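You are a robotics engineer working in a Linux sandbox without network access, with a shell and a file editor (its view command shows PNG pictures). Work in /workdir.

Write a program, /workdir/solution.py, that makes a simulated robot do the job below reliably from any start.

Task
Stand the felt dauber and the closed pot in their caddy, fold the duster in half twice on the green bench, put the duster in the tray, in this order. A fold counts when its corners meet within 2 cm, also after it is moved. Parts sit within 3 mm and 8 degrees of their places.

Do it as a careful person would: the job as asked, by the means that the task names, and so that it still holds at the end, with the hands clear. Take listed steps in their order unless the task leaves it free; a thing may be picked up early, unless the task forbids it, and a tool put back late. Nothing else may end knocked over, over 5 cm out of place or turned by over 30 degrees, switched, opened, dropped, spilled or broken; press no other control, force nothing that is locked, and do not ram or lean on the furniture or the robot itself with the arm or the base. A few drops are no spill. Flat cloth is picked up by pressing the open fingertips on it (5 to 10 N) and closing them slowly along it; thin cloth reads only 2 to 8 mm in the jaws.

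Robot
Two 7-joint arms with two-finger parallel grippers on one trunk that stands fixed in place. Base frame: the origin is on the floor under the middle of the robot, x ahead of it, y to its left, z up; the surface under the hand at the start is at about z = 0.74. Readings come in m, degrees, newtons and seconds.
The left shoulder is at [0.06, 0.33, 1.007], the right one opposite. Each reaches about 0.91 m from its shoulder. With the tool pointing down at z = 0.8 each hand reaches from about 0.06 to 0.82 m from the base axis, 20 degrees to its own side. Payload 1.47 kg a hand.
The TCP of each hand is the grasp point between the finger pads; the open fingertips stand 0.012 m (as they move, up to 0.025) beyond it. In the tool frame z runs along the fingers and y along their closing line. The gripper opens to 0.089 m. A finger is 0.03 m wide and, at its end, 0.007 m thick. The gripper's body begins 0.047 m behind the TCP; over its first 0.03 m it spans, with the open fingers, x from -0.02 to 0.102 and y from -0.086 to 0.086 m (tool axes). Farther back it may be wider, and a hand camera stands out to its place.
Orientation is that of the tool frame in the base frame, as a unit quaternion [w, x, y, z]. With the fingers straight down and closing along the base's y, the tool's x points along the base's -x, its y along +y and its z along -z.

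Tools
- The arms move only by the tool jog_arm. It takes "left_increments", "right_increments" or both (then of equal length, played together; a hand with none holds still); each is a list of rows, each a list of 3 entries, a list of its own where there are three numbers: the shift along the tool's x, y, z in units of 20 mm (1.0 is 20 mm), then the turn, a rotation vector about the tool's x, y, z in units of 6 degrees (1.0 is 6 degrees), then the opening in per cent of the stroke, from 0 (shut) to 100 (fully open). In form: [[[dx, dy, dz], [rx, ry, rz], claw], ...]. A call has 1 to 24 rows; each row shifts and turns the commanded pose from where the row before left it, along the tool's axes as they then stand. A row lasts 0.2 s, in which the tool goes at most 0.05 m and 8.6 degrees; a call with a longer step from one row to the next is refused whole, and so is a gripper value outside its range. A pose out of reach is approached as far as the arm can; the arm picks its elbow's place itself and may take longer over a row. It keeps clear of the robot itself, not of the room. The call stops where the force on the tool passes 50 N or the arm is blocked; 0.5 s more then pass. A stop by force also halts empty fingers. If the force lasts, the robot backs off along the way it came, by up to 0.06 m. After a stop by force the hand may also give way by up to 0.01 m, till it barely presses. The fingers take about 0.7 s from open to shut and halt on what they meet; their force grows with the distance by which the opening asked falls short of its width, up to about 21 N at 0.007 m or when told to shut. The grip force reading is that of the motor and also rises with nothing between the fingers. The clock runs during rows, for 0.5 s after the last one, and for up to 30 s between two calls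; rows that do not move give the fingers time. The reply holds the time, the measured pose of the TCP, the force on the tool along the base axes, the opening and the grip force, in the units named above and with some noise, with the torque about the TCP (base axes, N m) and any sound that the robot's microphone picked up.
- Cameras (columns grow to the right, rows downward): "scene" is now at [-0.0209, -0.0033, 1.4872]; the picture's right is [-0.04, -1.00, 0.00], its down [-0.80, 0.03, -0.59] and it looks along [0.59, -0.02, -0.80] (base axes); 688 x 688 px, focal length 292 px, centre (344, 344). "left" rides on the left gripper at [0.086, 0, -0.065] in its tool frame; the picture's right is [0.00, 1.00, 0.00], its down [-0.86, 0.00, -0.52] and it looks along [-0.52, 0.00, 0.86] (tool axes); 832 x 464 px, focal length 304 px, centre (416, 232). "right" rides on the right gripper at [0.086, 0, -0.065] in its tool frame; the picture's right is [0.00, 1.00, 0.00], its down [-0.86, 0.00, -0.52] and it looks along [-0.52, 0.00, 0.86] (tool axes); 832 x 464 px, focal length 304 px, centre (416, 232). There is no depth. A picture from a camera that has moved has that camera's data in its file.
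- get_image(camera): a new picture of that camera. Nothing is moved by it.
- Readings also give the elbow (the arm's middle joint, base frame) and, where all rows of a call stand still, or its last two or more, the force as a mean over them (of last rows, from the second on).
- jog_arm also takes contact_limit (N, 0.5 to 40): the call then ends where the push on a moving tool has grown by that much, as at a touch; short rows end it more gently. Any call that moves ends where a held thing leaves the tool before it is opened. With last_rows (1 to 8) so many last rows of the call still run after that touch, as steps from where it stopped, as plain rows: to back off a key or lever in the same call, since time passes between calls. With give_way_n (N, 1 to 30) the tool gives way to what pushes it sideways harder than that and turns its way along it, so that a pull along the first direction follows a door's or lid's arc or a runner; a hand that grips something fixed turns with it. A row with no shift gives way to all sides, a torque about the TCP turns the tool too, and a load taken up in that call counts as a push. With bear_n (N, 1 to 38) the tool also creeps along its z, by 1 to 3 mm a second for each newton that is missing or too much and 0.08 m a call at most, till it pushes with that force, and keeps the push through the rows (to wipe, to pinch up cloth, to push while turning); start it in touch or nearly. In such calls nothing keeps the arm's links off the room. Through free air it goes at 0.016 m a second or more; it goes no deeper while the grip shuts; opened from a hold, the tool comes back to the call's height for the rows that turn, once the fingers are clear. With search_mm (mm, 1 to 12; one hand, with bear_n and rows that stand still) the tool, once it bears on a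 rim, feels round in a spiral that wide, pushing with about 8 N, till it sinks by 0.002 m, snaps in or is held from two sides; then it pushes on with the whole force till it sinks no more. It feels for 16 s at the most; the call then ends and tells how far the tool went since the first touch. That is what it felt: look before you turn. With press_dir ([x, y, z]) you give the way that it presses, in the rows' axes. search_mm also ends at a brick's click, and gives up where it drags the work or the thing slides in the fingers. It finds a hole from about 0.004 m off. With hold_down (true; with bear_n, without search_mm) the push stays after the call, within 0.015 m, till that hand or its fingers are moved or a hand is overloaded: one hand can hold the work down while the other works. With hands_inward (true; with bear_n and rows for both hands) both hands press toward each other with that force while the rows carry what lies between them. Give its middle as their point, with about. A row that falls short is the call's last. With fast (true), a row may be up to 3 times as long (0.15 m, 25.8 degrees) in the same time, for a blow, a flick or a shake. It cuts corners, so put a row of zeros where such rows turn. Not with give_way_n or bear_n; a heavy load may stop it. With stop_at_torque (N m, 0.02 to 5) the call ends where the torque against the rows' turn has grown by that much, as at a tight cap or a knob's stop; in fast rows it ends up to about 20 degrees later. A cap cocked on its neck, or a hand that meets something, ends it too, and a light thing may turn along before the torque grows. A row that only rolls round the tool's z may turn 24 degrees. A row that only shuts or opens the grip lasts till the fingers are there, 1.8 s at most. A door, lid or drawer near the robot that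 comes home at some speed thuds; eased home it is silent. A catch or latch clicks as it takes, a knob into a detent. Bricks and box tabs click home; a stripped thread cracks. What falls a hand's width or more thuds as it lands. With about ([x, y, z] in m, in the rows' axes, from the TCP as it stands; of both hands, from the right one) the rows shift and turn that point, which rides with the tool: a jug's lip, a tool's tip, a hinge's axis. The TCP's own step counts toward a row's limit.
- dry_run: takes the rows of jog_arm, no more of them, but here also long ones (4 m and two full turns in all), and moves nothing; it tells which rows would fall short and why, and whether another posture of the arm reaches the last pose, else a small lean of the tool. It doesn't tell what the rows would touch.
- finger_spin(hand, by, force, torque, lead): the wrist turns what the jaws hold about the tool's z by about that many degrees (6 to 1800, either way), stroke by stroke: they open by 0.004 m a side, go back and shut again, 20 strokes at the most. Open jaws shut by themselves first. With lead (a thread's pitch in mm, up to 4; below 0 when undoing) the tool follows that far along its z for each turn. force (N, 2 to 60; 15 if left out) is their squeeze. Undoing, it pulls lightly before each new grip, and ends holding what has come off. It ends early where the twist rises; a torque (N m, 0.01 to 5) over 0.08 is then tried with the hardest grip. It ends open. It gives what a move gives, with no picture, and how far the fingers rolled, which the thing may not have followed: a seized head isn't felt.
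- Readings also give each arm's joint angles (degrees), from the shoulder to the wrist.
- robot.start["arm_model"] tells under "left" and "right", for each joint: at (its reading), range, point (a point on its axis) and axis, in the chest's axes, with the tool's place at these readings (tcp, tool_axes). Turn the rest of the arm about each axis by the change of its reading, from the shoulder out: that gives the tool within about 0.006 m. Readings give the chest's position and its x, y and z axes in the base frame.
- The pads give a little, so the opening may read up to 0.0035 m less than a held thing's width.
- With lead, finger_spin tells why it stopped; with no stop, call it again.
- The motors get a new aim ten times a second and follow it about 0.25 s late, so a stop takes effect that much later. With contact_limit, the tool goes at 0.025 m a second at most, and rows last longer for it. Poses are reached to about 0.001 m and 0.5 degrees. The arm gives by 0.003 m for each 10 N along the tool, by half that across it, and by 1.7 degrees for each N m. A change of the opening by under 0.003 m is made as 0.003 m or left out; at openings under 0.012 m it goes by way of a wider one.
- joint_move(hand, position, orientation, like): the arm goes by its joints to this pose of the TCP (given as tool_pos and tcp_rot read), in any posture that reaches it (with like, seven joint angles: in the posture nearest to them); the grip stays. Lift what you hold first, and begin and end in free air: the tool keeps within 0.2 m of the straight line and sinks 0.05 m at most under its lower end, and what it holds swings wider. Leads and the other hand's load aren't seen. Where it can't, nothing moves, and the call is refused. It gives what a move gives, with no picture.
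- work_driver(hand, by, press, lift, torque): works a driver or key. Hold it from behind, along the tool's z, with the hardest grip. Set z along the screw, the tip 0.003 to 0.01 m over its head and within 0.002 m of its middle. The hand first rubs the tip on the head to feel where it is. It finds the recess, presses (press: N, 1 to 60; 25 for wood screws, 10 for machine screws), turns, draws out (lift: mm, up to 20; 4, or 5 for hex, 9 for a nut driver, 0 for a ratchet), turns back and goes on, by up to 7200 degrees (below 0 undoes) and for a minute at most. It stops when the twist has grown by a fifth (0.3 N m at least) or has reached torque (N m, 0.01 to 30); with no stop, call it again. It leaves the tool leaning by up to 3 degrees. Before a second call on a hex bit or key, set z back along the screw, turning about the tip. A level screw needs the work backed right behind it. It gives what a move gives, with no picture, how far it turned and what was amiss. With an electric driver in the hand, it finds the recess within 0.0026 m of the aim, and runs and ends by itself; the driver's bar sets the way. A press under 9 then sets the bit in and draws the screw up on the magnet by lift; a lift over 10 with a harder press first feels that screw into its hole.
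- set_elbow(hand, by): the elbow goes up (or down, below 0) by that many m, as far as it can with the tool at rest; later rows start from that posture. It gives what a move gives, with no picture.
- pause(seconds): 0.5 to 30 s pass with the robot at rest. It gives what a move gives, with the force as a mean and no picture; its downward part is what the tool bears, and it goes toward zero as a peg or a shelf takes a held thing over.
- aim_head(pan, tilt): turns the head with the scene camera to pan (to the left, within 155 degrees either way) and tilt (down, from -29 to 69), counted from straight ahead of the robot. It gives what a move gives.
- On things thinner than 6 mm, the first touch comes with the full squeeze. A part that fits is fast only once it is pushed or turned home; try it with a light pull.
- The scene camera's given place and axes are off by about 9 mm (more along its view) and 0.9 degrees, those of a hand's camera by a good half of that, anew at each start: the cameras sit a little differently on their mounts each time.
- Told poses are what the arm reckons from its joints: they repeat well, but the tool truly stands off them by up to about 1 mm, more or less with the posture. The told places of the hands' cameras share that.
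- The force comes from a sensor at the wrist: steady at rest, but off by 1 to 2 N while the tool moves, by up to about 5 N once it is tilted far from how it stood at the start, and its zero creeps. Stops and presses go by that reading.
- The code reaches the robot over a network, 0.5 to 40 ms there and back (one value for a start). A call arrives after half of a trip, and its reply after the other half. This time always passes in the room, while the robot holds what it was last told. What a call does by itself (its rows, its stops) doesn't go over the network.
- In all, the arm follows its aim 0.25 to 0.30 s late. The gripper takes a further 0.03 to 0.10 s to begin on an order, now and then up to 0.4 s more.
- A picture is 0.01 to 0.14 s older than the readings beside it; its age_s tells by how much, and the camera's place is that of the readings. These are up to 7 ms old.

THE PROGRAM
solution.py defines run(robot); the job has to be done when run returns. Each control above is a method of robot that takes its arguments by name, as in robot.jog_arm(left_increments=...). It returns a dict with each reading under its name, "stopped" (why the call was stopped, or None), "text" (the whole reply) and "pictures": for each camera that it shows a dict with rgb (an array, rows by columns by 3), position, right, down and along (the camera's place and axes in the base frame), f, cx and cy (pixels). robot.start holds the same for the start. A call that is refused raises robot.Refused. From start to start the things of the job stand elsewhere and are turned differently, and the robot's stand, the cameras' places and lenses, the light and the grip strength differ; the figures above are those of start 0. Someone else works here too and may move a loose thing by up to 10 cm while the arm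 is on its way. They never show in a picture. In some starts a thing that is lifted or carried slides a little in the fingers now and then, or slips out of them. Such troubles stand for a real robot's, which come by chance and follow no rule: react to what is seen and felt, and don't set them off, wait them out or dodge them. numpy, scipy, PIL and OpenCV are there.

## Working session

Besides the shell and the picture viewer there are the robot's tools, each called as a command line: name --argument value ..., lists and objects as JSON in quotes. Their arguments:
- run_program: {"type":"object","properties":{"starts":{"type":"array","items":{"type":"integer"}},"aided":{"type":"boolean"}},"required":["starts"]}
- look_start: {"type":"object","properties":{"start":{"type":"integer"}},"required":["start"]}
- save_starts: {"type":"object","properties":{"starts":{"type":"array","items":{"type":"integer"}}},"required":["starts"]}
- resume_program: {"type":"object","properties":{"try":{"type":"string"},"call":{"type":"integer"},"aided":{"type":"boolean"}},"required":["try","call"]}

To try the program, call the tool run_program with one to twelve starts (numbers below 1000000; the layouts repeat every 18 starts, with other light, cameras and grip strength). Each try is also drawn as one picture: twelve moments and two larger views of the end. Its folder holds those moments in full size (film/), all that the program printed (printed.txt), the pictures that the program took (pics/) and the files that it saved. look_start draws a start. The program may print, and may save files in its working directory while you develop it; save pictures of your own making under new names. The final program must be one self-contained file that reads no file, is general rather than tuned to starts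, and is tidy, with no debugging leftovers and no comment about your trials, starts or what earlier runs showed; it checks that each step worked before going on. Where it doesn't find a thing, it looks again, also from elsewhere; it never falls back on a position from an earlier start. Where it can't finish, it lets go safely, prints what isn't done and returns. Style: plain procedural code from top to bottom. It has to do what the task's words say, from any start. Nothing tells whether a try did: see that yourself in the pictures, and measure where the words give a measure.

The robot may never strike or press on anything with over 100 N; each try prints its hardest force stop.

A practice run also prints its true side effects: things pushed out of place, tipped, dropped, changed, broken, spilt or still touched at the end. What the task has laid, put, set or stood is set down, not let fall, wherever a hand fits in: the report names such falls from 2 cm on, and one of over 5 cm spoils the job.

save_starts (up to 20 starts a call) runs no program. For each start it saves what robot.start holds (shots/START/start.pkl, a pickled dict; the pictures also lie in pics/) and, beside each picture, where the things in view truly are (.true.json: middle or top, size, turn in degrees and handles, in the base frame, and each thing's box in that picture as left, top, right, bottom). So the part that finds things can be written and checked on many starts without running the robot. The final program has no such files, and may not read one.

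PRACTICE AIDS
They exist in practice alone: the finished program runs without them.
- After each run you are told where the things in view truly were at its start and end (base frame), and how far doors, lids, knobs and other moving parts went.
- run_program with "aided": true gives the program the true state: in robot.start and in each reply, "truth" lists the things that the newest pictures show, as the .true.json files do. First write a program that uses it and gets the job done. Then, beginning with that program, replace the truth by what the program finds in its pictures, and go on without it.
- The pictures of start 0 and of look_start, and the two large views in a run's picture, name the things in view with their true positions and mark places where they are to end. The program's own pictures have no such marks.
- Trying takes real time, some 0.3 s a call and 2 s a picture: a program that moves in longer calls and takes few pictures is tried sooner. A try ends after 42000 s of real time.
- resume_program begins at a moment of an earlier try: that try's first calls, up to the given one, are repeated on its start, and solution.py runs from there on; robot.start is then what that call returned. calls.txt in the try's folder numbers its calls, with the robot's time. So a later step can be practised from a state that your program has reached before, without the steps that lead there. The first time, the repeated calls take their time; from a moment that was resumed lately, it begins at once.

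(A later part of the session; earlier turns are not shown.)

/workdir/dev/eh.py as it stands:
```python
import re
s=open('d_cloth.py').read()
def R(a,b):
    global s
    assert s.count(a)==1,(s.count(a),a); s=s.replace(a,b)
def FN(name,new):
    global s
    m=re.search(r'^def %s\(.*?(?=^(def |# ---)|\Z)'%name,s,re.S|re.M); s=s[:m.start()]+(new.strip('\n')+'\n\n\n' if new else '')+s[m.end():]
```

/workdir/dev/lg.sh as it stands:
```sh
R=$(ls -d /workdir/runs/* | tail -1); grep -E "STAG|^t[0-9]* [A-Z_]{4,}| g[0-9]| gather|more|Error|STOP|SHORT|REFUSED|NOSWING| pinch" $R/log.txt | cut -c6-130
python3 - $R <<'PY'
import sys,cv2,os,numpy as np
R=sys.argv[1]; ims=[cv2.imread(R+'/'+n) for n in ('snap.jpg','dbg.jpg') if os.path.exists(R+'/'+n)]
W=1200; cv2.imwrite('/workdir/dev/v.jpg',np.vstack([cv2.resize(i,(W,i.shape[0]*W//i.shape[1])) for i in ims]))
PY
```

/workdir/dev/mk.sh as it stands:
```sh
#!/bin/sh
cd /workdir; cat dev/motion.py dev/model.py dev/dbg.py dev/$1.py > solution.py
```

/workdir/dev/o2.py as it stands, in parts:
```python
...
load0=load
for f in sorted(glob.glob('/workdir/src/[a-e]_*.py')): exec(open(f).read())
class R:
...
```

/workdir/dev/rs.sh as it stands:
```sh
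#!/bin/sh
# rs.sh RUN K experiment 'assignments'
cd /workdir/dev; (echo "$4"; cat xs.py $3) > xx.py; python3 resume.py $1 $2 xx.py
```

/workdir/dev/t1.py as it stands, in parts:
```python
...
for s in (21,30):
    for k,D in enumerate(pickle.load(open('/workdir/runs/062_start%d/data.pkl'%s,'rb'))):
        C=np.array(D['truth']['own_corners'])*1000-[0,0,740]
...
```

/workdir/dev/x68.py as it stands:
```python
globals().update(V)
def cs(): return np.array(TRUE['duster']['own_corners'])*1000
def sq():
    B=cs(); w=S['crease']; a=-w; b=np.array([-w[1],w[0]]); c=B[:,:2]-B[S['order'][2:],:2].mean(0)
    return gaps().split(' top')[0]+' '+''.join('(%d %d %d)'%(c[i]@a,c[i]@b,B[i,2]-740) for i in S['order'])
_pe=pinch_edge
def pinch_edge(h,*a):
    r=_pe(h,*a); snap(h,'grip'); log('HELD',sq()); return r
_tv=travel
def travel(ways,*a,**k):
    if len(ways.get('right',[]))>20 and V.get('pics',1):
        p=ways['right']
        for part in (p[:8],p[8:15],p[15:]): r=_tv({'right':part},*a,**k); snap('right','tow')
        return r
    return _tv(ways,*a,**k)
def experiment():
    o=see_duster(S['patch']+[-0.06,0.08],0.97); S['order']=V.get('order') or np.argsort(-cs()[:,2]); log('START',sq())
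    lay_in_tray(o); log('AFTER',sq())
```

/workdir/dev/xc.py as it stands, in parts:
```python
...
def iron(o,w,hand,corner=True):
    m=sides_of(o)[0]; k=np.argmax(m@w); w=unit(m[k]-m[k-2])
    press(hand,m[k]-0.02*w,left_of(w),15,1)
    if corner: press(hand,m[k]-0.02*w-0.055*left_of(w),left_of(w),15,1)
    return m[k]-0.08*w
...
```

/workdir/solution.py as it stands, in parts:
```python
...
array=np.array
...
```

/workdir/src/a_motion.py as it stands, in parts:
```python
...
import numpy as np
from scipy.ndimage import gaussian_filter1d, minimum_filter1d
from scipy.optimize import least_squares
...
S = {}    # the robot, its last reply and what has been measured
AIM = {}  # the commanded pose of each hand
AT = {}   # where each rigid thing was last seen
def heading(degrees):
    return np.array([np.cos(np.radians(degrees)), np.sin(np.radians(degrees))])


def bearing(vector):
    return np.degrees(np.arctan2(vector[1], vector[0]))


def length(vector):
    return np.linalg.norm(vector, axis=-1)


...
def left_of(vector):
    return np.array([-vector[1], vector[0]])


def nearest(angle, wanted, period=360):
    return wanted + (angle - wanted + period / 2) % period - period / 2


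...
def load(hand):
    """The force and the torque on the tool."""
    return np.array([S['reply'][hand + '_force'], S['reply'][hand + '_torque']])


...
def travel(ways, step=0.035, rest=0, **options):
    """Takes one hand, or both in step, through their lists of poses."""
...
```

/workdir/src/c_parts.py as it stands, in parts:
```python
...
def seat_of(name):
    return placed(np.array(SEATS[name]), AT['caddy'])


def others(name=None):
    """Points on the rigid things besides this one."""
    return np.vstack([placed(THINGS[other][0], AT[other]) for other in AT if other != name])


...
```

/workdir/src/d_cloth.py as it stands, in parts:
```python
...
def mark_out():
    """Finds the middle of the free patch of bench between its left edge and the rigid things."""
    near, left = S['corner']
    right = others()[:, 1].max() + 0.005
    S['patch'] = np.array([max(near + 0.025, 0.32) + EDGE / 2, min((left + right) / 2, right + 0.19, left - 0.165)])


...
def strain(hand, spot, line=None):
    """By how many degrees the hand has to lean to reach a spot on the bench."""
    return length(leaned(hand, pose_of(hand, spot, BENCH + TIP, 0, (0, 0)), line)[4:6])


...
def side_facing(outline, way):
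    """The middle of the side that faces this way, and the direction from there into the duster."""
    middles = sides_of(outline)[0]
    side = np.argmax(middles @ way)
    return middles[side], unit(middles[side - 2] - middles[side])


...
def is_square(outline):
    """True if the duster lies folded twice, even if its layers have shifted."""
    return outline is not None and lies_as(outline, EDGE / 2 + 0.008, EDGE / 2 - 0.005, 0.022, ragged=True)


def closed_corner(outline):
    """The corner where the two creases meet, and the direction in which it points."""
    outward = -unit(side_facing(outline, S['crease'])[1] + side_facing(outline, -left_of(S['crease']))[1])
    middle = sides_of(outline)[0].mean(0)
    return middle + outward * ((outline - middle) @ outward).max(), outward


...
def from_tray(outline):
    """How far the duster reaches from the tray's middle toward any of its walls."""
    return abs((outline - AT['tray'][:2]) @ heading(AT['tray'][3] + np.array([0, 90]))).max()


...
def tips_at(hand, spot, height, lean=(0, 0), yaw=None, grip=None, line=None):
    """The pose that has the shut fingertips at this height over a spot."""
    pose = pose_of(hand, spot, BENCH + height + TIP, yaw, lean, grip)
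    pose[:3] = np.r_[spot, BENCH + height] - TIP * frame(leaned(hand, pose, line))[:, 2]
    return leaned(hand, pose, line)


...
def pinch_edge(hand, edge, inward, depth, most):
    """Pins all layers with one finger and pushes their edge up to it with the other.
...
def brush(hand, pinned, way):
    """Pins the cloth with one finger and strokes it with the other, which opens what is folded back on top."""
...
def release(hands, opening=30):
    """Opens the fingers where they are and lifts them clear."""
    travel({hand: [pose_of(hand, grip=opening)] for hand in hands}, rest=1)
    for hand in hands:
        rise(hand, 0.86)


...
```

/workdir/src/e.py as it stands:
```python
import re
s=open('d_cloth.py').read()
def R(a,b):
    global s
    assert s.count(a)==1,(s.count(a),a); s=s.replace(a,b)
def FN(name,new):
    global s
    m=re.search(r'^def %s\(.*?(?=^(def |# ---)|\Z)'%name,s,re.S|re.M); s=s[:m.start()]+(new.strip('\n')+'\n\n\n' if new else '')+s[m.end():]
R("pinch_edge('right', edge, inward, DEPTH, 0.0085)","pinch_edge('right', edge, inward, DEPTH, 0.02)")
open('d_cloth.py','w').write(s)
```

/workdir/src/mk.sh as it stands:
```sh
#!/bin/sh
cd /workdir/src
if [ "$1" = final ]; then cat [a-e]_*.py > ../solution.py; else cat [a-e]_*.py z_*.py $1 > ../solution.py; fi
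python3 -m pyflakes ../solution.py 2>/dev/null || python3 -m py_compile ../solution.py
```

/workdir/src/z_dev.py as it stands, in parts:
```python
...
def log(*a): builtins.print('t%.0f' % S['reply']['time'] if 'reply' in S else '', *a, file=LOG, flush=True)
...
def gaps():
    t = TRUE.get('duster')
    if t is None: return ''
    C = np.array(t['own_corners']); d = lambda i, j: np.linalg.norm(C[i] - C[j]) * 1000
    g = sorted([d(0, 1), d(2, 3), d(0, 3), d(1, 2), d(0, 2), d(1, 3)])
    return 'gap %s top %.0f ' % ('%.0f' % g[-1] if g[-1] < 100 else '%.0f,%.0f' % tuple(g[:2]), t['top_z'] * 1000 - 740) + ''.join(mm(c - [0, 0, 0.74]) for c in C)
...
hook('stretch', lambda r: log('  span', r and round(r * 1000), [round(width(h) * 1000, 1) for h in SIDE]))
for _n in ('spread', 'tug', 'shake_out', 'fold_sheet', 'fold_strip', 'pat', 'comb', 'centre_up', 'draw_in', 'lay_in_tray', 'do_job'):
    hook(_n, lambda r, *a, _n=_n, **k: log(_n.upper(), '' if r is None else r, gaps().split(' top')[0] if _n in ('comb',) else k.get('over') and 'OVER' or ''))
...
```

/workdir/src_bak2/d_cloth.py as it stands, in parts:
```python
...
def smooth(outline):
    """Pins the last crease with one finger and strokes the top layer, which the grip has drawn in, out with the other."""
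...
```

```bash
cd /workdir; cp -r src src_bak15; cd src; cat ../dev/eh.py - > e.py <<'E'
R("DEPTH = 0.029\n","")
FN('tow_path','''
def tow_path(start, outward, way, run_in):
    """Spots and directions for a hand that tows the duster like a trailer, so that it ends in the tray and points this way."""
    first, last = start - 0.12 * outward, AT['tray'][:2] - 0.052 * way
    axle = BPoly(np.array([first, first + 0.04 * outward, last - run_in * way, last])[:, None], [0, 1])
    t = np.linspace(0, 1, 25) ** 1.5
    ways = axle(t, 1) / length(axle(t, 1))[:, None]
    return axle(t) + 0.12 * ways, ways


def toil(path):
    """How poor a tow is: for its turns, for ending askew, for being hard to reach and for passing close to the caddy."""
    spots, ways = path
    flanks = np.vstack([spots - 0.068 * ways + aside * left_of(ways.T).T for aside in (-0.112, -0.06, 0.06, 0.112)])
    room = min(length(flanks - AT[name][:2]).min() for name in ('lid', 'dauber'))
    turns = abs(nearest(np.diff(bearing(ways.T)), 0))
    askew = nearest(bearing(ways[-1]) - AT['tray'][3] - 45, 0, 90)
    lean = max(strain('right', spot) for spot in spots[::3])
    return turns.sum() + 2 * turns[-6:].sum() + askew ** 2 / 2 + 8 * max(lean - 22, 0) + 6000 * max(0.045 - room, 0)
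''')
FN('draw_in','''
def draw_in(outline):
    """Takes the folded duster by its closed corner, where all layers hang together, and tows it low over the rim into the tray."""
    corner, outward = closed_corner(outline)
    spots, ways = min((tow_path(corner - 0.05 * outward, outward, heading(nearest(AT['tray'][3], -90, 90) + turn), run_in)
                       for turn in (-53, -49, -45, -41, -37, 37, 41, 45, 49, 53) for run_in in (0.06, 0.1, 0.14, 0.2)), key=toil)
    if not pinch_edge('right', corner, -outward, 0.05, 0.02):
        return
    yaws = AIM['right'][3] + nearest(bearing(ways.T) - bearing(outward), 0)
    heights = np.minimum(np.interp(length(spots - spots[-1]), [0, 0.04, 0.1], [0.022, 0.045, 0.06]), 0.015 + 0.3 * length(spots - spots[0]))
    if travel({'right': [tips_at('right', spot, height, yaw=yaw) for spot, height, yaw in zip(spots, heights, yaws)]}, 0.015):
        for s, height in ((0.008, 0.022), (0.01, 0.036), (0.035, 0.045)):
            travel({'right': [tips_at('right', spots[-1] + s * ways[-1], height, grip=40)]}, 0.015, rest=2)
    release(['right'], 40)
    S['crease'] = heading(bearing(ways[-1]) + 45)
''')
R('''    if not draw_in(outline):
        return False
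''','''    draw_in(outline)
''')
open('d_cloth.py','w').write(s.rstrip('\n')+'\n')
E
python3 e.py; sed -i 's/^from scipy.ndimage/from scipy.interpolate import BPoly\nfrom scipy.ndimage/' a_motion.py; sh mk.sh
cd ../dev; cat > pl.py <<'E'
import pickle,glob,sys
exec(''.join(open(f).read() for f in sorted(glob.glob('/workdir/src/[a-e]_*.py'))))
T={}
for d in sorted(glob.glob('/workdir/runs/163_*'))+sorted(glob.glob('/workdir/runs/171_*')):
    k=int(d.split('start')[1])%18
    try: D=pickle.load(open(d+'/data.pkl','rb'))[0]
    except Exception: continue
    if k in T: continue
    S.update(D['S']); AT.update(D['AT']); AIM.update(D['AIM'])
    for n in ('dauber','pot','lid'): AT[n]=np.r_[seat_of(n),0]
    mark_out()
    corner=S['patch']+[-0.15,0]; outward=heading(-135)
    c=[(toil(p:=tow_path(corner-0.05*outward,outward,heading(nearest(AT['tray'][3],-90,90)+turn),r)),turn,r,p) for turn in (-53,-49,-45,-41,-37,37,41,45,49,53) for r in (0.06,0.1,0.14,0.2)]
    cost,turn,r,(spots,ways)=min(c,key=lambda x:x[0])
    im=np.full((240,300,3),255,np.uint8); o=AT['tray'][:2]+[0.22,0.55]; px=lambda p:((o-p)[...,::-1]*420).astype(np.int32)
    for s_,w in list(zip(spots,ways))[::3]:
        cv2.polylines(im,[px(s_-0.066*w+0.114*heading(bearing(w)+np.arange(4)*90).T)],True,(0,190,220))
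    for p in px(others()[:,:2]): cv2.circle(im,tuple(map(int,p)),1,(90,90,90))
    cv2.polylines(im,[px(spots)],False,(0,0,255)); cv2.putText(im,'%d c%.0f t%d r%.2f l%.0f'%(k,cost,turn,r,max(strain('right',s_) for s_ in spots)),(3,14),0,0.45,0); T[k]=im
r=[T[k] for k in sorted(T)]; r+=[im*0]*(-len(r)%5)
cv2.imwrite('v.jpg',np.vstack([np.hstack(r[k:k+5]) for k in range(0,len(r),5)]))
E
time python3 pl.py
```

```text
real	0m1.985s
user	0m1.510s
sys	0m0.377s
```

View /workdir/dev/v.jpg

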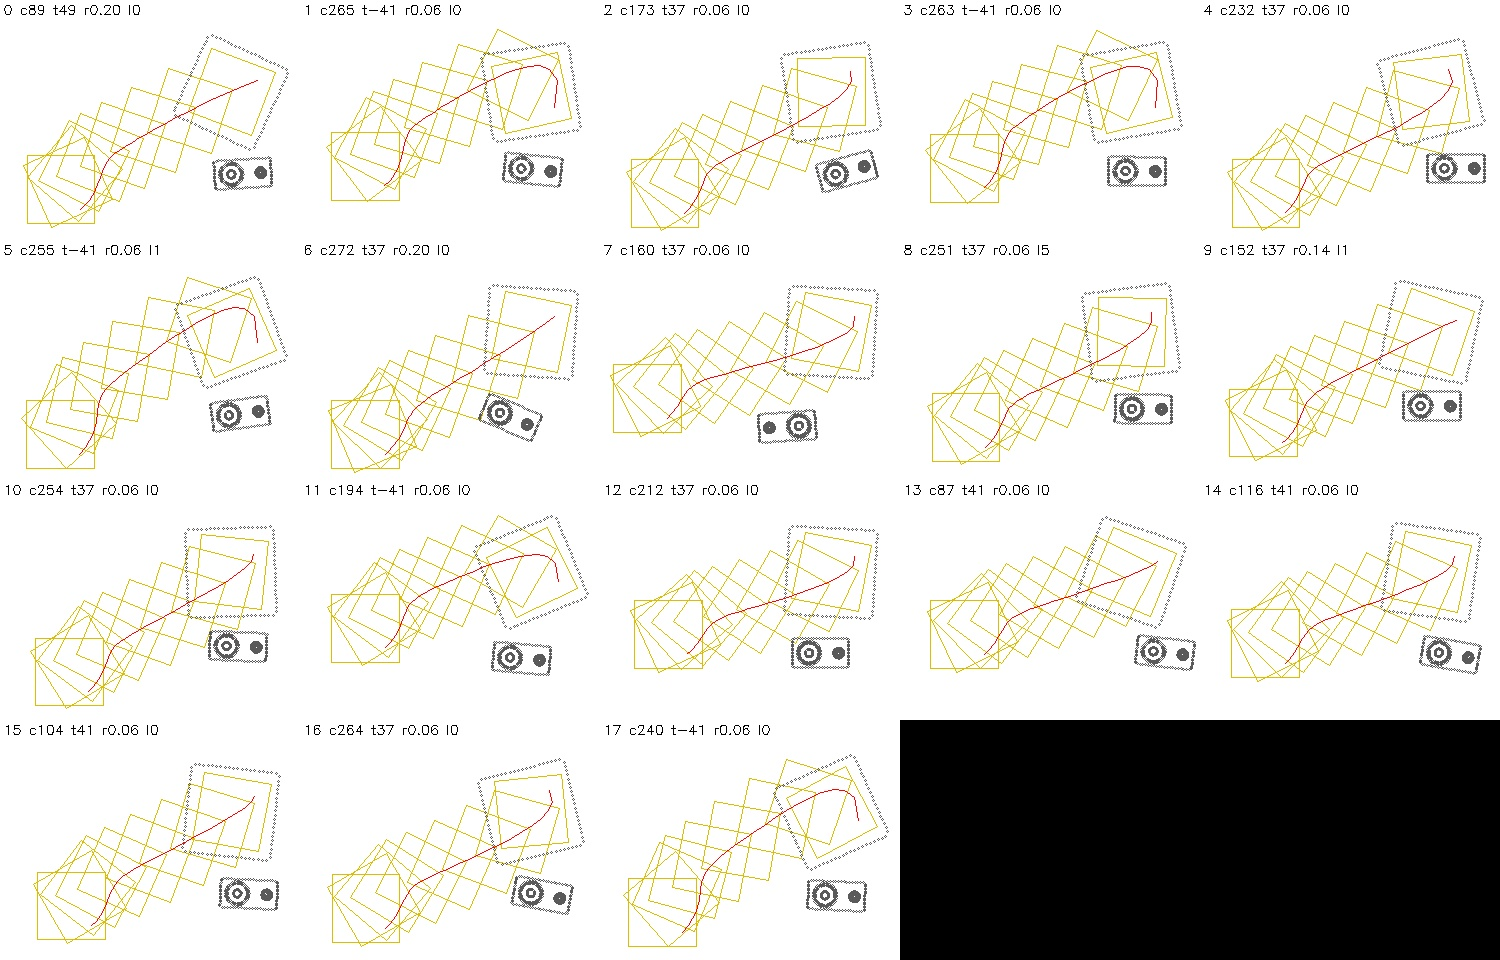

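```bash
cd /workdir/src; cat ../dev/eh.py - > e.py <<'E'
R("[first, first + 0.04 * outward, last - run_in * way, last]","[first, first + 0.05 * outward, last - run_in * way, last - run_in / 2 * way, last]")
R("    return turns.sum() + 2 * turns[-6:].sum() + askew ** 2 / 2 + 8 * max(lean - 22, 0) + 6000 * max(0.045 - room, 0)",
  "    return turns @ np.interp(length(spots[1:] - spots[-1]), [0.05, 0.25], [4, 0.5]) + askew ** 2 / 2 + 8 * max(lean - 18, 0) + 6000 * max(0.035 - room, 0)")
R("(0.06, 0.1, 0.14, 0.2)","(0.06, 0.1, 0.14, 0.18, 0.22, 0.26)")
open('d_cloth.py','w').write(s)
E
python3 e.py; cd ../dev; sed -i 's/(0.06,0.1,0.14,0.2)/(0.06,0.1,0.14,0.18,0.22,0.26)/' pl.py; python3 pl.py; sh rs.sh 163_start259 7 x68.py "V=dict(order=[0,3,2,1])"
```

```text
['175 374.9 s get_image\n']
```

View /workdir/dev/v.jpg

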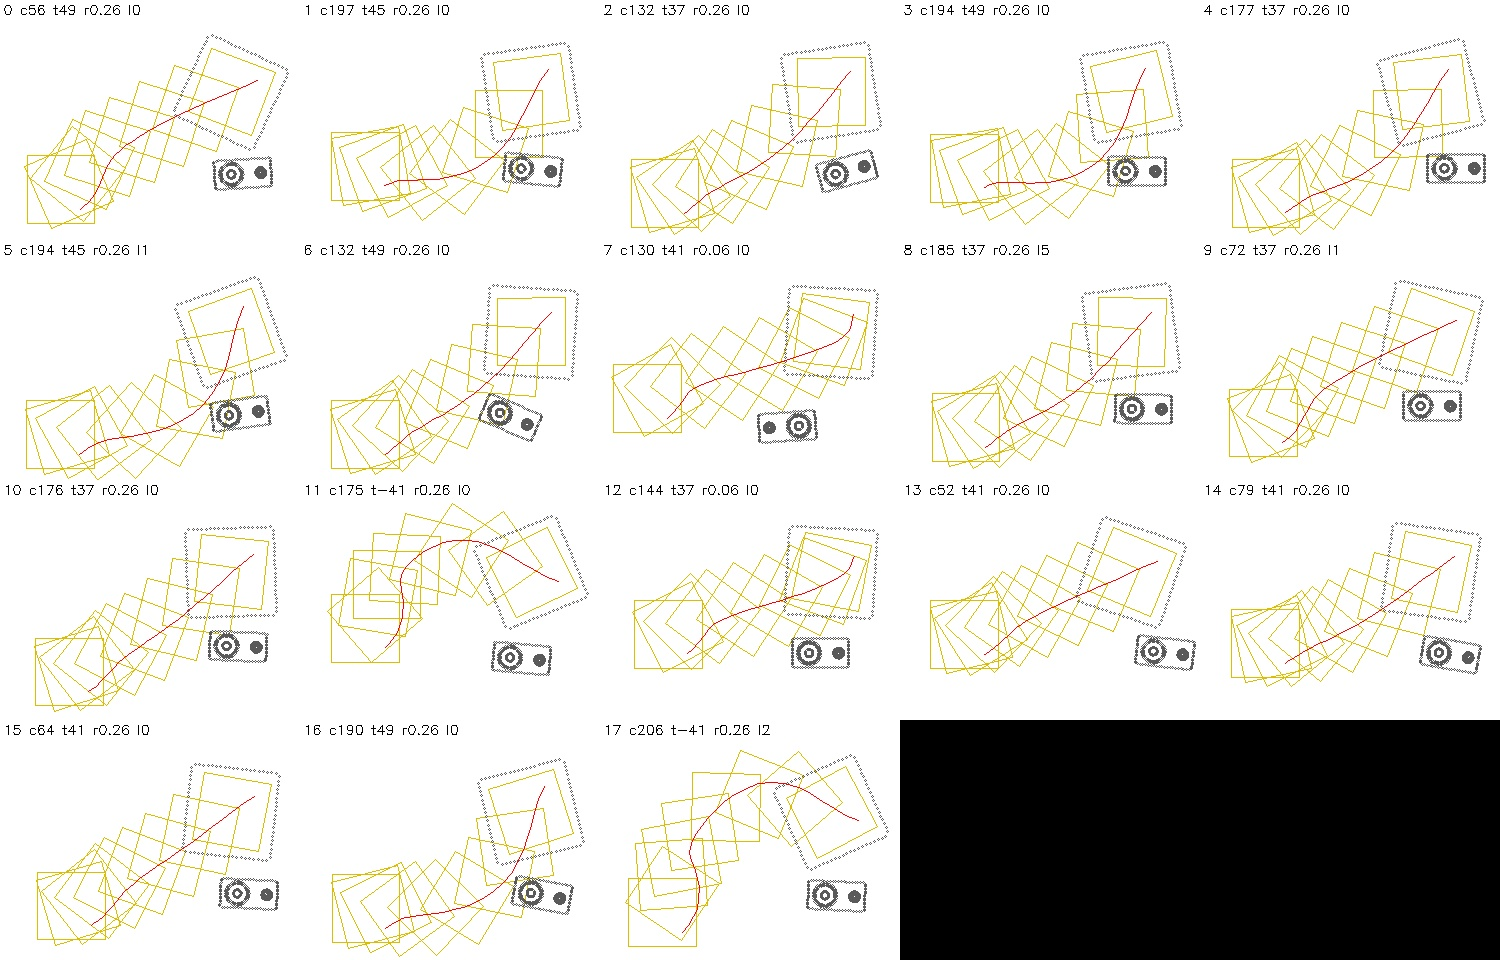

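```bash
cd /workdir/src; cat ../dev/eh.py - > e.py <<'E'
R("""    flanks = np.vstack([spots - 0.068 * ways + aside * left_of(ways.T).T for aside in (-0.112, -0.06, 0.06, 0.112)])
    room = min(length(flanks - AT[name][:2]).min() for name in ('lid', 'dauber'))
""","""    room = min(length(spots - 0.068 * ways - seat_of(name)[:2]).min() for name in ('pot', 'dauber'))
""")
R("6000 * max(0.035 - room, 0)","8000 * max(0.147 - room, 0)")
open('d_cloth.py','w').write(s)
E
python3 e.py; cd ../dev; python3 pl.py; cp v.jpg v2.jpg; sh rs.sh 163_start259 7 x68.py "V=dict(order=[0,3,2,1])"
```

```text
['175 374.9 s get_image\n']
```

View /workdir/dev/v2.jpg

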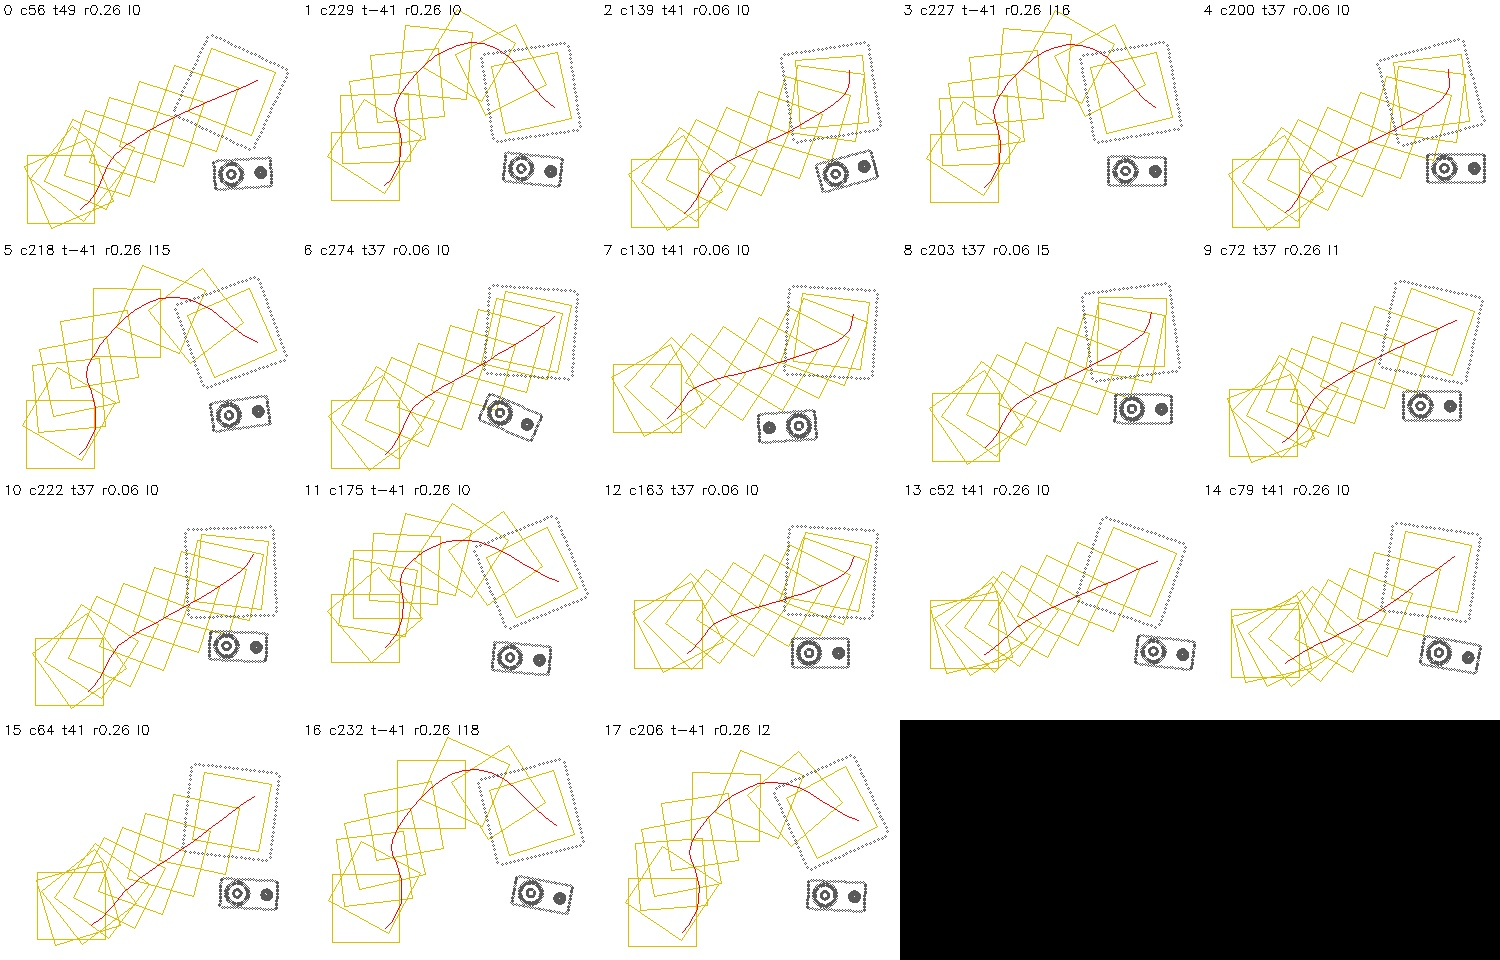

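resume_program --try "163_start259" --call 175 --aided true

```text
start 259: the program ran to its end; ended at 423 s after 32 calls; force stops 0; side effects: none; picture: runs/179_start259/film.png
truly, at the start (base frame, m): caddy middle [0.339, -0.058, 0.748], turned 94.0 degrees; turned pot middle [0.253, -0.005, 0.759], turned 162.0 degrees; turned lid middle [0.343, -0.228, 0.756], turned 124.0 degrees; felt dauber middle [0.246, -0.236, 0.767], turned 8.0 degrees; duster middle [0.428, 0.191, 0.76], its own corners [[0.462, 0.236, 0.741], [0.516, 0.152, 0.756], [0.332, 0.146, 0.741], [0.406, 0.27, 0.742]], 26% lying open; green bench top [0.54, -0.27, 0.74], turned 180.0 degrees; tray top [0.563, -0.161, 0.745], turned -93.0 degrees; maple pillar middle [0.312, -0.323, 0.822], turned -90.0 degrees; vane wheel middle [0.478, -0.38, 0.763], turned -90.0 degrees; maple pillar middle [0.312, -0.371, 0.822], turned -90.0 degrees; maple pillar middle [0.312, -0.419, 0.822], turned -90.0 degrees; tray middle [0.563, -0.161, 0.755], turned -93.0 degrees; maple pillar middle [0.312, -0.467, 0.822], turned -90.0 degrees; red candle middle [0.258, -0.323, 0.78], turned -90.0 degrees; red candle middle [0.258, -0.371, 0.78], turned -90.0 degrees; pillar rack middle [0.285, -0.395, 0.752], turned -90.0 degrees
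truly, at the end (base frame, m): caddy middle [0.339, -0.058, 0.748], turned 94.0 degrees; turned pot middle [0.253, -0.005, 0.759], turned 162.0 degrees; turned lid middle [0.343, -0.228, 0.756], turned 124.0 degrees; felt dauber middle [0.246, -0.236, 0.767], turned 8.0 degrees; duster middle [0.569, -0.149, 0.748], its own corners [[0.529, -0.06, 0.766], [0.52, -0.059, 0.746], [0.521, -0.06, 0.747], [0.522, -0.059, 0.756]], 26% lying open; green bench top [0.54, -0.27, 0.74], turned 180.0 degrees; tray top [0.563, -0.161, 0.745], turned -93.0 degrees; tray middle [0.563, -0.161, 0.755], turned -93.0 degrees; red tape gun middle [0.404, 0.5, 0.769], turned 0.0 degrees; postal carton right wall middle [0.38, 0.67, 0.744], turned to 2.0 degrees (shut 90.0, open 0.0); postal carton back wall middle [0.38, 0.7, 0.751], turned to 178.0 degrees (shut 90.0, open 0.0); postal carton back top flap middle [0.469, 0.7, 0.751], turned to 0.0 degrees (shut 90.0, open 0.0); maple pillar middle [0.312, -0.323, 0.822], turned -90.0 degrees; vane wheel middle [0.478, -0.38, 0.763], turned -90.0 degrees; postal carton back bottom flap middle [0.291, 0.7, 0.751], turned to 0.0 degrees (shut 90.0, open 0.0); red candle middle [0.258, -0.323, 0.78], turned -90.0 degrees
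truly, parts that move: postal carton right wall turns from 90 (shut) to 0 (open) degrees: 2 at the start, 2 to 2 on the way, 2 at the end; postal carton back wall turns from 90 (shut) to 0 (open) degrees: 178 at the start, 178 to 178 on the way, 178 at the end; postal carton back top flap turns from 90 (shut) to 0 (open) degrees: 0 at the start, 0 to 0 on the way, 0 at the end; postal carton right bottom flap turns from 90 (shut) to 0 (open) degrees: -0 at the start, -0 to -0 on the way, -0 at the end; postal carton back bottom flap turns from 90 (shut) to 0 (open) degrees: 0 at the start, 0 to 0 on the way, 0 at the end; postal carton left wall turns from 90 (shut) to 0 (open) degrees: 2 at the start, 2 to 2 on the way, 2 at the end; postal carton left top flap turns from 90 (shut) to 0 (open) degrees: 0 at the start, 0 to 0 on the way, 0 at the end
```

```bash
cd /workdir/dev; sh lg.sh
```

```text
START gap 7 (-4 4 3)(-2 4 2)(0 1 1)(0 -1 1)
EDGE50 5.3>5.3
HELD gap 7 (-4 5 3)(-1 4 2)(0 1 1)(0 -1 1)
DRAW_IN  
STAG 29 (-17 23) gap 22
LAY_IN_TRAY False 
AFTER gap 22 (-8 0 26)(-1 0 16)(0 0 7)(0 0 6)
```

View /workdir/dev/v.jpg

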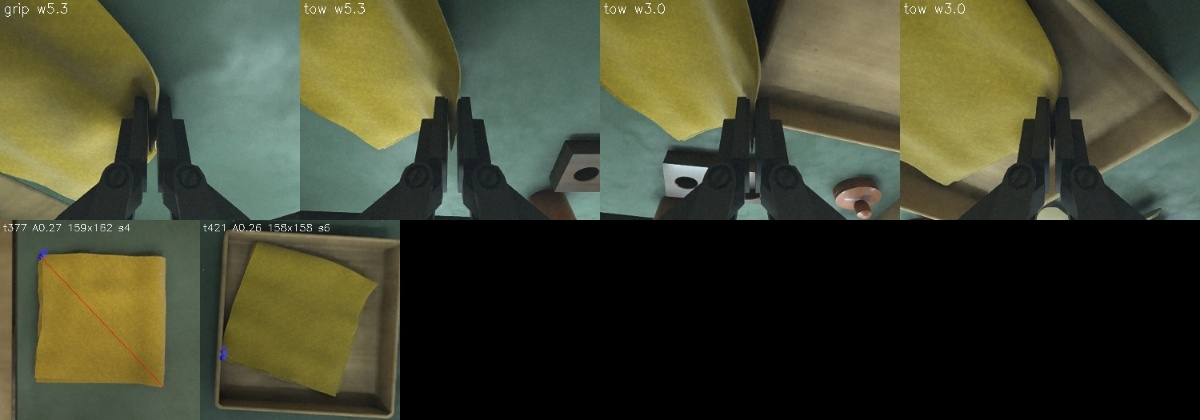

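```bash
cd /workdir/src; cat ../dev/eh.py - > e.py <<'E'
R("AT['tray'][:2] - 0.052 * way","AT['tray'][:2] - 0.09 * way")
R("    return axle(t) + 0.12 * ways, ways","    return axle(t) + np.interp(t, [0.3, 0.7], [0.12, 0.17])[:, None] * ways, ways")
R("(0.06, 0.1, 0.14, 0.18, 0.22, 0.26)","(0.03, 0.06, 0.1, 0.14, 0.18, 0.22)")
R("((0.008, 0.022), (0.01, 0.036), (0.035, 0.045))","((0.004, 0.022), (0.006, 0.036), (0.035, 0.045))")
open('d_cloth.py','w').write(s)
E
python3 e.py; cd ../dev; sed -i 's/(0.06,0.1,0.14,0.18,0.22,0.26)/(0.03,0.06,0.1,0.14,0.18,0.22)/' pl.py; python3 pl.py; cp v.jpg v2.jpg; sh rs.sh 163_start259 7 x68.py "V=dict(order=[0,3,2,1])"
```

```text
['175 374.9 s get_image\n']
```

resume_program --try "163_start259" --call 175 --aided true

```text
start 259: the program ran to its end; ended at 423 s after 31 calls; force stops 0; side effects: none; picture: runs/180_start259/film.png
truly, at the start (base frame, m): caddy middle [0.339, -0.058, 0.748], turned 94.0 degrees; turned pot middle [0.253, -0.005, 0.759], turned 162.0 degrees; turned lid middle [0.343, -0.228, 0.756], turned 124.0 degrees; felt dauber middle [0.246, -0.236, 0.767], turned 8.0 degrees; duster middle [0.428, 0.191, 0.76], its own corners [[0.462, 0.236, 0.741], [0.516, 0.152, 0.756], [0.332, 0.146, 0.741], [0.406, 0.27, 0.742]], 26% lying open; green bench top [0.54, -0.27, 0.74], turned 180.0 degrees; tray top [0.563, -0.161, 0.745], turned -93.0 degrees; maple pillar middle [0.312, -0.323, 0.822], turned -90.0 degrees; vane wheel middle [0.478, -0.38, 0.763], turned -90.0 degrees; maple pillar middle [0.312, -0.371, 0.822], turned -90.0 degrees; maple pillar middle [0.312, -0.419, 0.822], turned -90.0 degrees; tray middle [0.563, -0.161, 0.755], turned -93.0 degrees; maple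 pillar middle [0.312, -0.467, 0.822], turned -90.0 degrees; red candle middle [0.258, -0.323, 0.78], turned -90.0 degrees; red candle middle [0.258, -0.371, 0.78], turned -90.0 degrees; pillar rack middle [0.285, -0.395, 0.752], turned -90.0 degrees
truly, at the end (base frame, m): caddy middle [0.339, -0.058, 0.748], turned 94.0 degrees; turned pot middle [0.253, -0.005, 0.759], turned 162.0 degrees; turned lid middle [0.343, -0.228, 0.756], turned 124.0 degrees; felt dauber middle [0.246, -0.236, 0.767], turned 8.0 degrees; duster middle [0.577, -0.165, 0.749], its own corners [[0.534, -0.071, 0.748], [0.531, -0.074, 0.746], [0.53, -0.075, 0.747], [0.532, -0.071, 0.748]], 25% lying open; green bench top [0.54, -0.27, 0.74], turned 180.0 degrees; tray top [0.563, -0.161, 0.745], turned -93.0 degrees; tray middle [0.563, -0.161, 0.755], turned -93.0 degrees; red tape gun middle [0.404, 0.5, 0.769], turned 0.0 degrees; vane wheel middle [0.478, -0.38, 0.763], turned -90.0 degrees; postal carton right wall middle [0.38, 0.67, 0.744], turned to 2.0 degrees (shut 90.0, open 0.0); maple pillar middle [0.312, -0.323, 0.822], turned -90.0 degrees; postal carton back wall middle [0.38, 0.7, 0.751], turned to 178.0 degrees (shut 90.0, open 0.0); postal carton back top flap middle [0.469, 0.7, 0.751], turned to 0.0 degrees (shut 90.0, open 0.0); postal carton back bottom flap middle [0.291, 0.7, 0.751], turned to 0.0 degrees (shut 90.0, open 0.0); maple pillar middle [0.312, -0.371, 0.822], turned -90.0 degrees
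truly, parts that move: postal carton right bottom flap turns from 90 (shut) to 0 (open) degrees: -0 at the start, -0 to -0 on the way, -0 at the end; postal carton back bottom flap turns from 90 (shut) to 0 (open) degrees: 0 at the start, 0 to 0 on the way, 0 at the end; postal carton right wall turns from 90 (shut) to 0 (open) degrees: 2 at the start, 2 to 2 on the way, 2 at the end; postal carton back wall turns from 90 (shut) to 0 (open) degrees: 178 at the start, 178 to 178 on the way, 178 at the end; postal carton back top flap turns from 90 (shut) to 0 (open) degrees: 0 at the start, 0 to 0 on the way, 0 at the end
```

```bash
cd /workdir/dev; sh lg.sh; python3 -c "
import cv2,numpy as np
cv2.imwrite('v.jpg',np.vstack([cv2.resize(cv2.imread('v2.jpg'),(1200,768),interpolation=cv2.INTER_AREA),cv2.imread('v.jpg')]))"
```

```text
START gap 7 (-4 4 3)(-2 4 2)(0 1 1)(0 -1 1)
EDGE50 5.7>5.7
HELD gap 6 (-4 4 2)(-2 3 2)(0 1 1)(0 -1 1)
DRAW_IN  
STAG 5 (-5 1) gap 6
LAY_IN_TRAY False 
AFTER gap 6 (-2 4 8)(0 3 8)(0 0 7)(0 0 6)
```

View /workdir/dev/v.jpg

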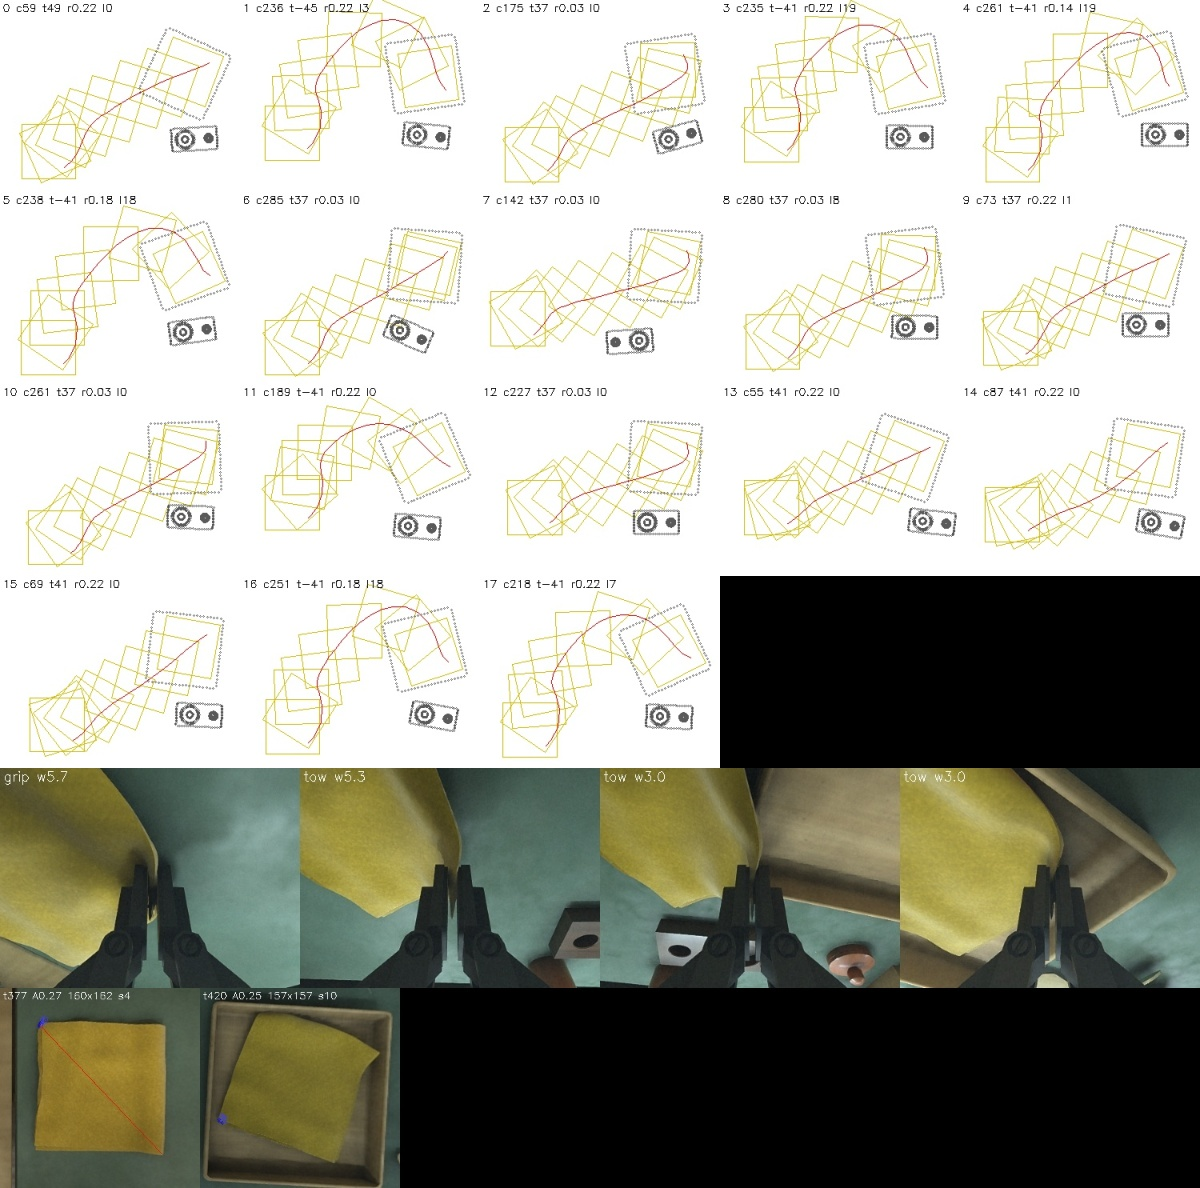

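```bash
cd /workdir/src; cat ../dev/eh.py - > e.py <<'E'
R("""heading(nearest(AT['tray'][3], -90, 90) + turn), run_in)
                       for turn in (-53, -49, -45, -41, -37, 37, 41, 45, 49, 53) for""","""heading(nearest(AT['tray'][3], -90, 90) + turn), run_in)
                       for turn in (-45, 45) for""")
R("    askew = nearest(bearing(ways[-1]) - AT['tray'][3] - 45, 0, 90)\n","")
R(" + askew ** 2 / 2","")
R("for its turns, for ending askew, for","for its turns, most of all the late ones, for")
R("from_tray(outline) < 0.1\n","from_tray(outline) < 0.112\n")
R('''def ears(outline):''','''def iron(outline):
    """Strokes the upper half of the folded duster away from the last crease."""
    edge, inward = side_facing(outline, -S['crease'])
    for aside in (0, 0.055):
        brush('left', edge + aside * left_of(inward) + 0.095 * inward, -inward)


def ears(outline):''')
R('''            if is_square(outline):
                pat(outline)
                outline = see_duster(outline.mean(0), 0.97)
            if corners_meet(outline):
                return outline
''','''            for smooth in (pat, iron):
                if is_square(outline):
                    smooth(outline)
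                    outline = see_duster(outline.mean(0), 0.97)
                    if corners_meet(outline):
                        return outline
''')
open('d_cloth.py','w').write(s)
E
python3 e.py; sed -i "s/'fold_strip', 'pat', 'comb'/'fold_strip', 'pat', 'iron'/" z_dev.py; cat > ../dev/b7.py <<'E'
class Over(Exception): pass
_lf = lay_flat
def lay_flat(o):
    if S.get('lifted') or S['reply']['time'] > 900: raise Over
    return _lf(o)
_sd = see_duster
def see_duster(*a):
    if S['reply']['time'] > 1100 and not S.get('folded'): raise Over
    return _sd(*a)
_fs = fold_strip
def fold_strip(o):
    S['folded'] = 1; S['n'] = 0; log('STRIP', gaps().split(' top')[0])
    return _fs(o)
_pat = pat
def pat(o):
    log('BEFORE', gaps().split(' top')[0]); return _pat(o)
_cm = corners_meet
def corners_meet(o):
    S['n'] += 1; log('CHECK', gaps().split(' top')[0])
    return _cm(o) or (S['n'] == 2 and is_square(o) and from_tray(o) > 0.15 and not log('FORCED'))
_li = lay_in_tray
def lay_in_tray(o):
    S['lifted'] = 1
    return _li(o)
_dj = do_job
def do_job():
    try: return _dj()
    except Over: return 'time'
E
sh mk.sh ../dev/b7.py; cd ../dev; python3 pl.py
```

```text
(no output)
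```

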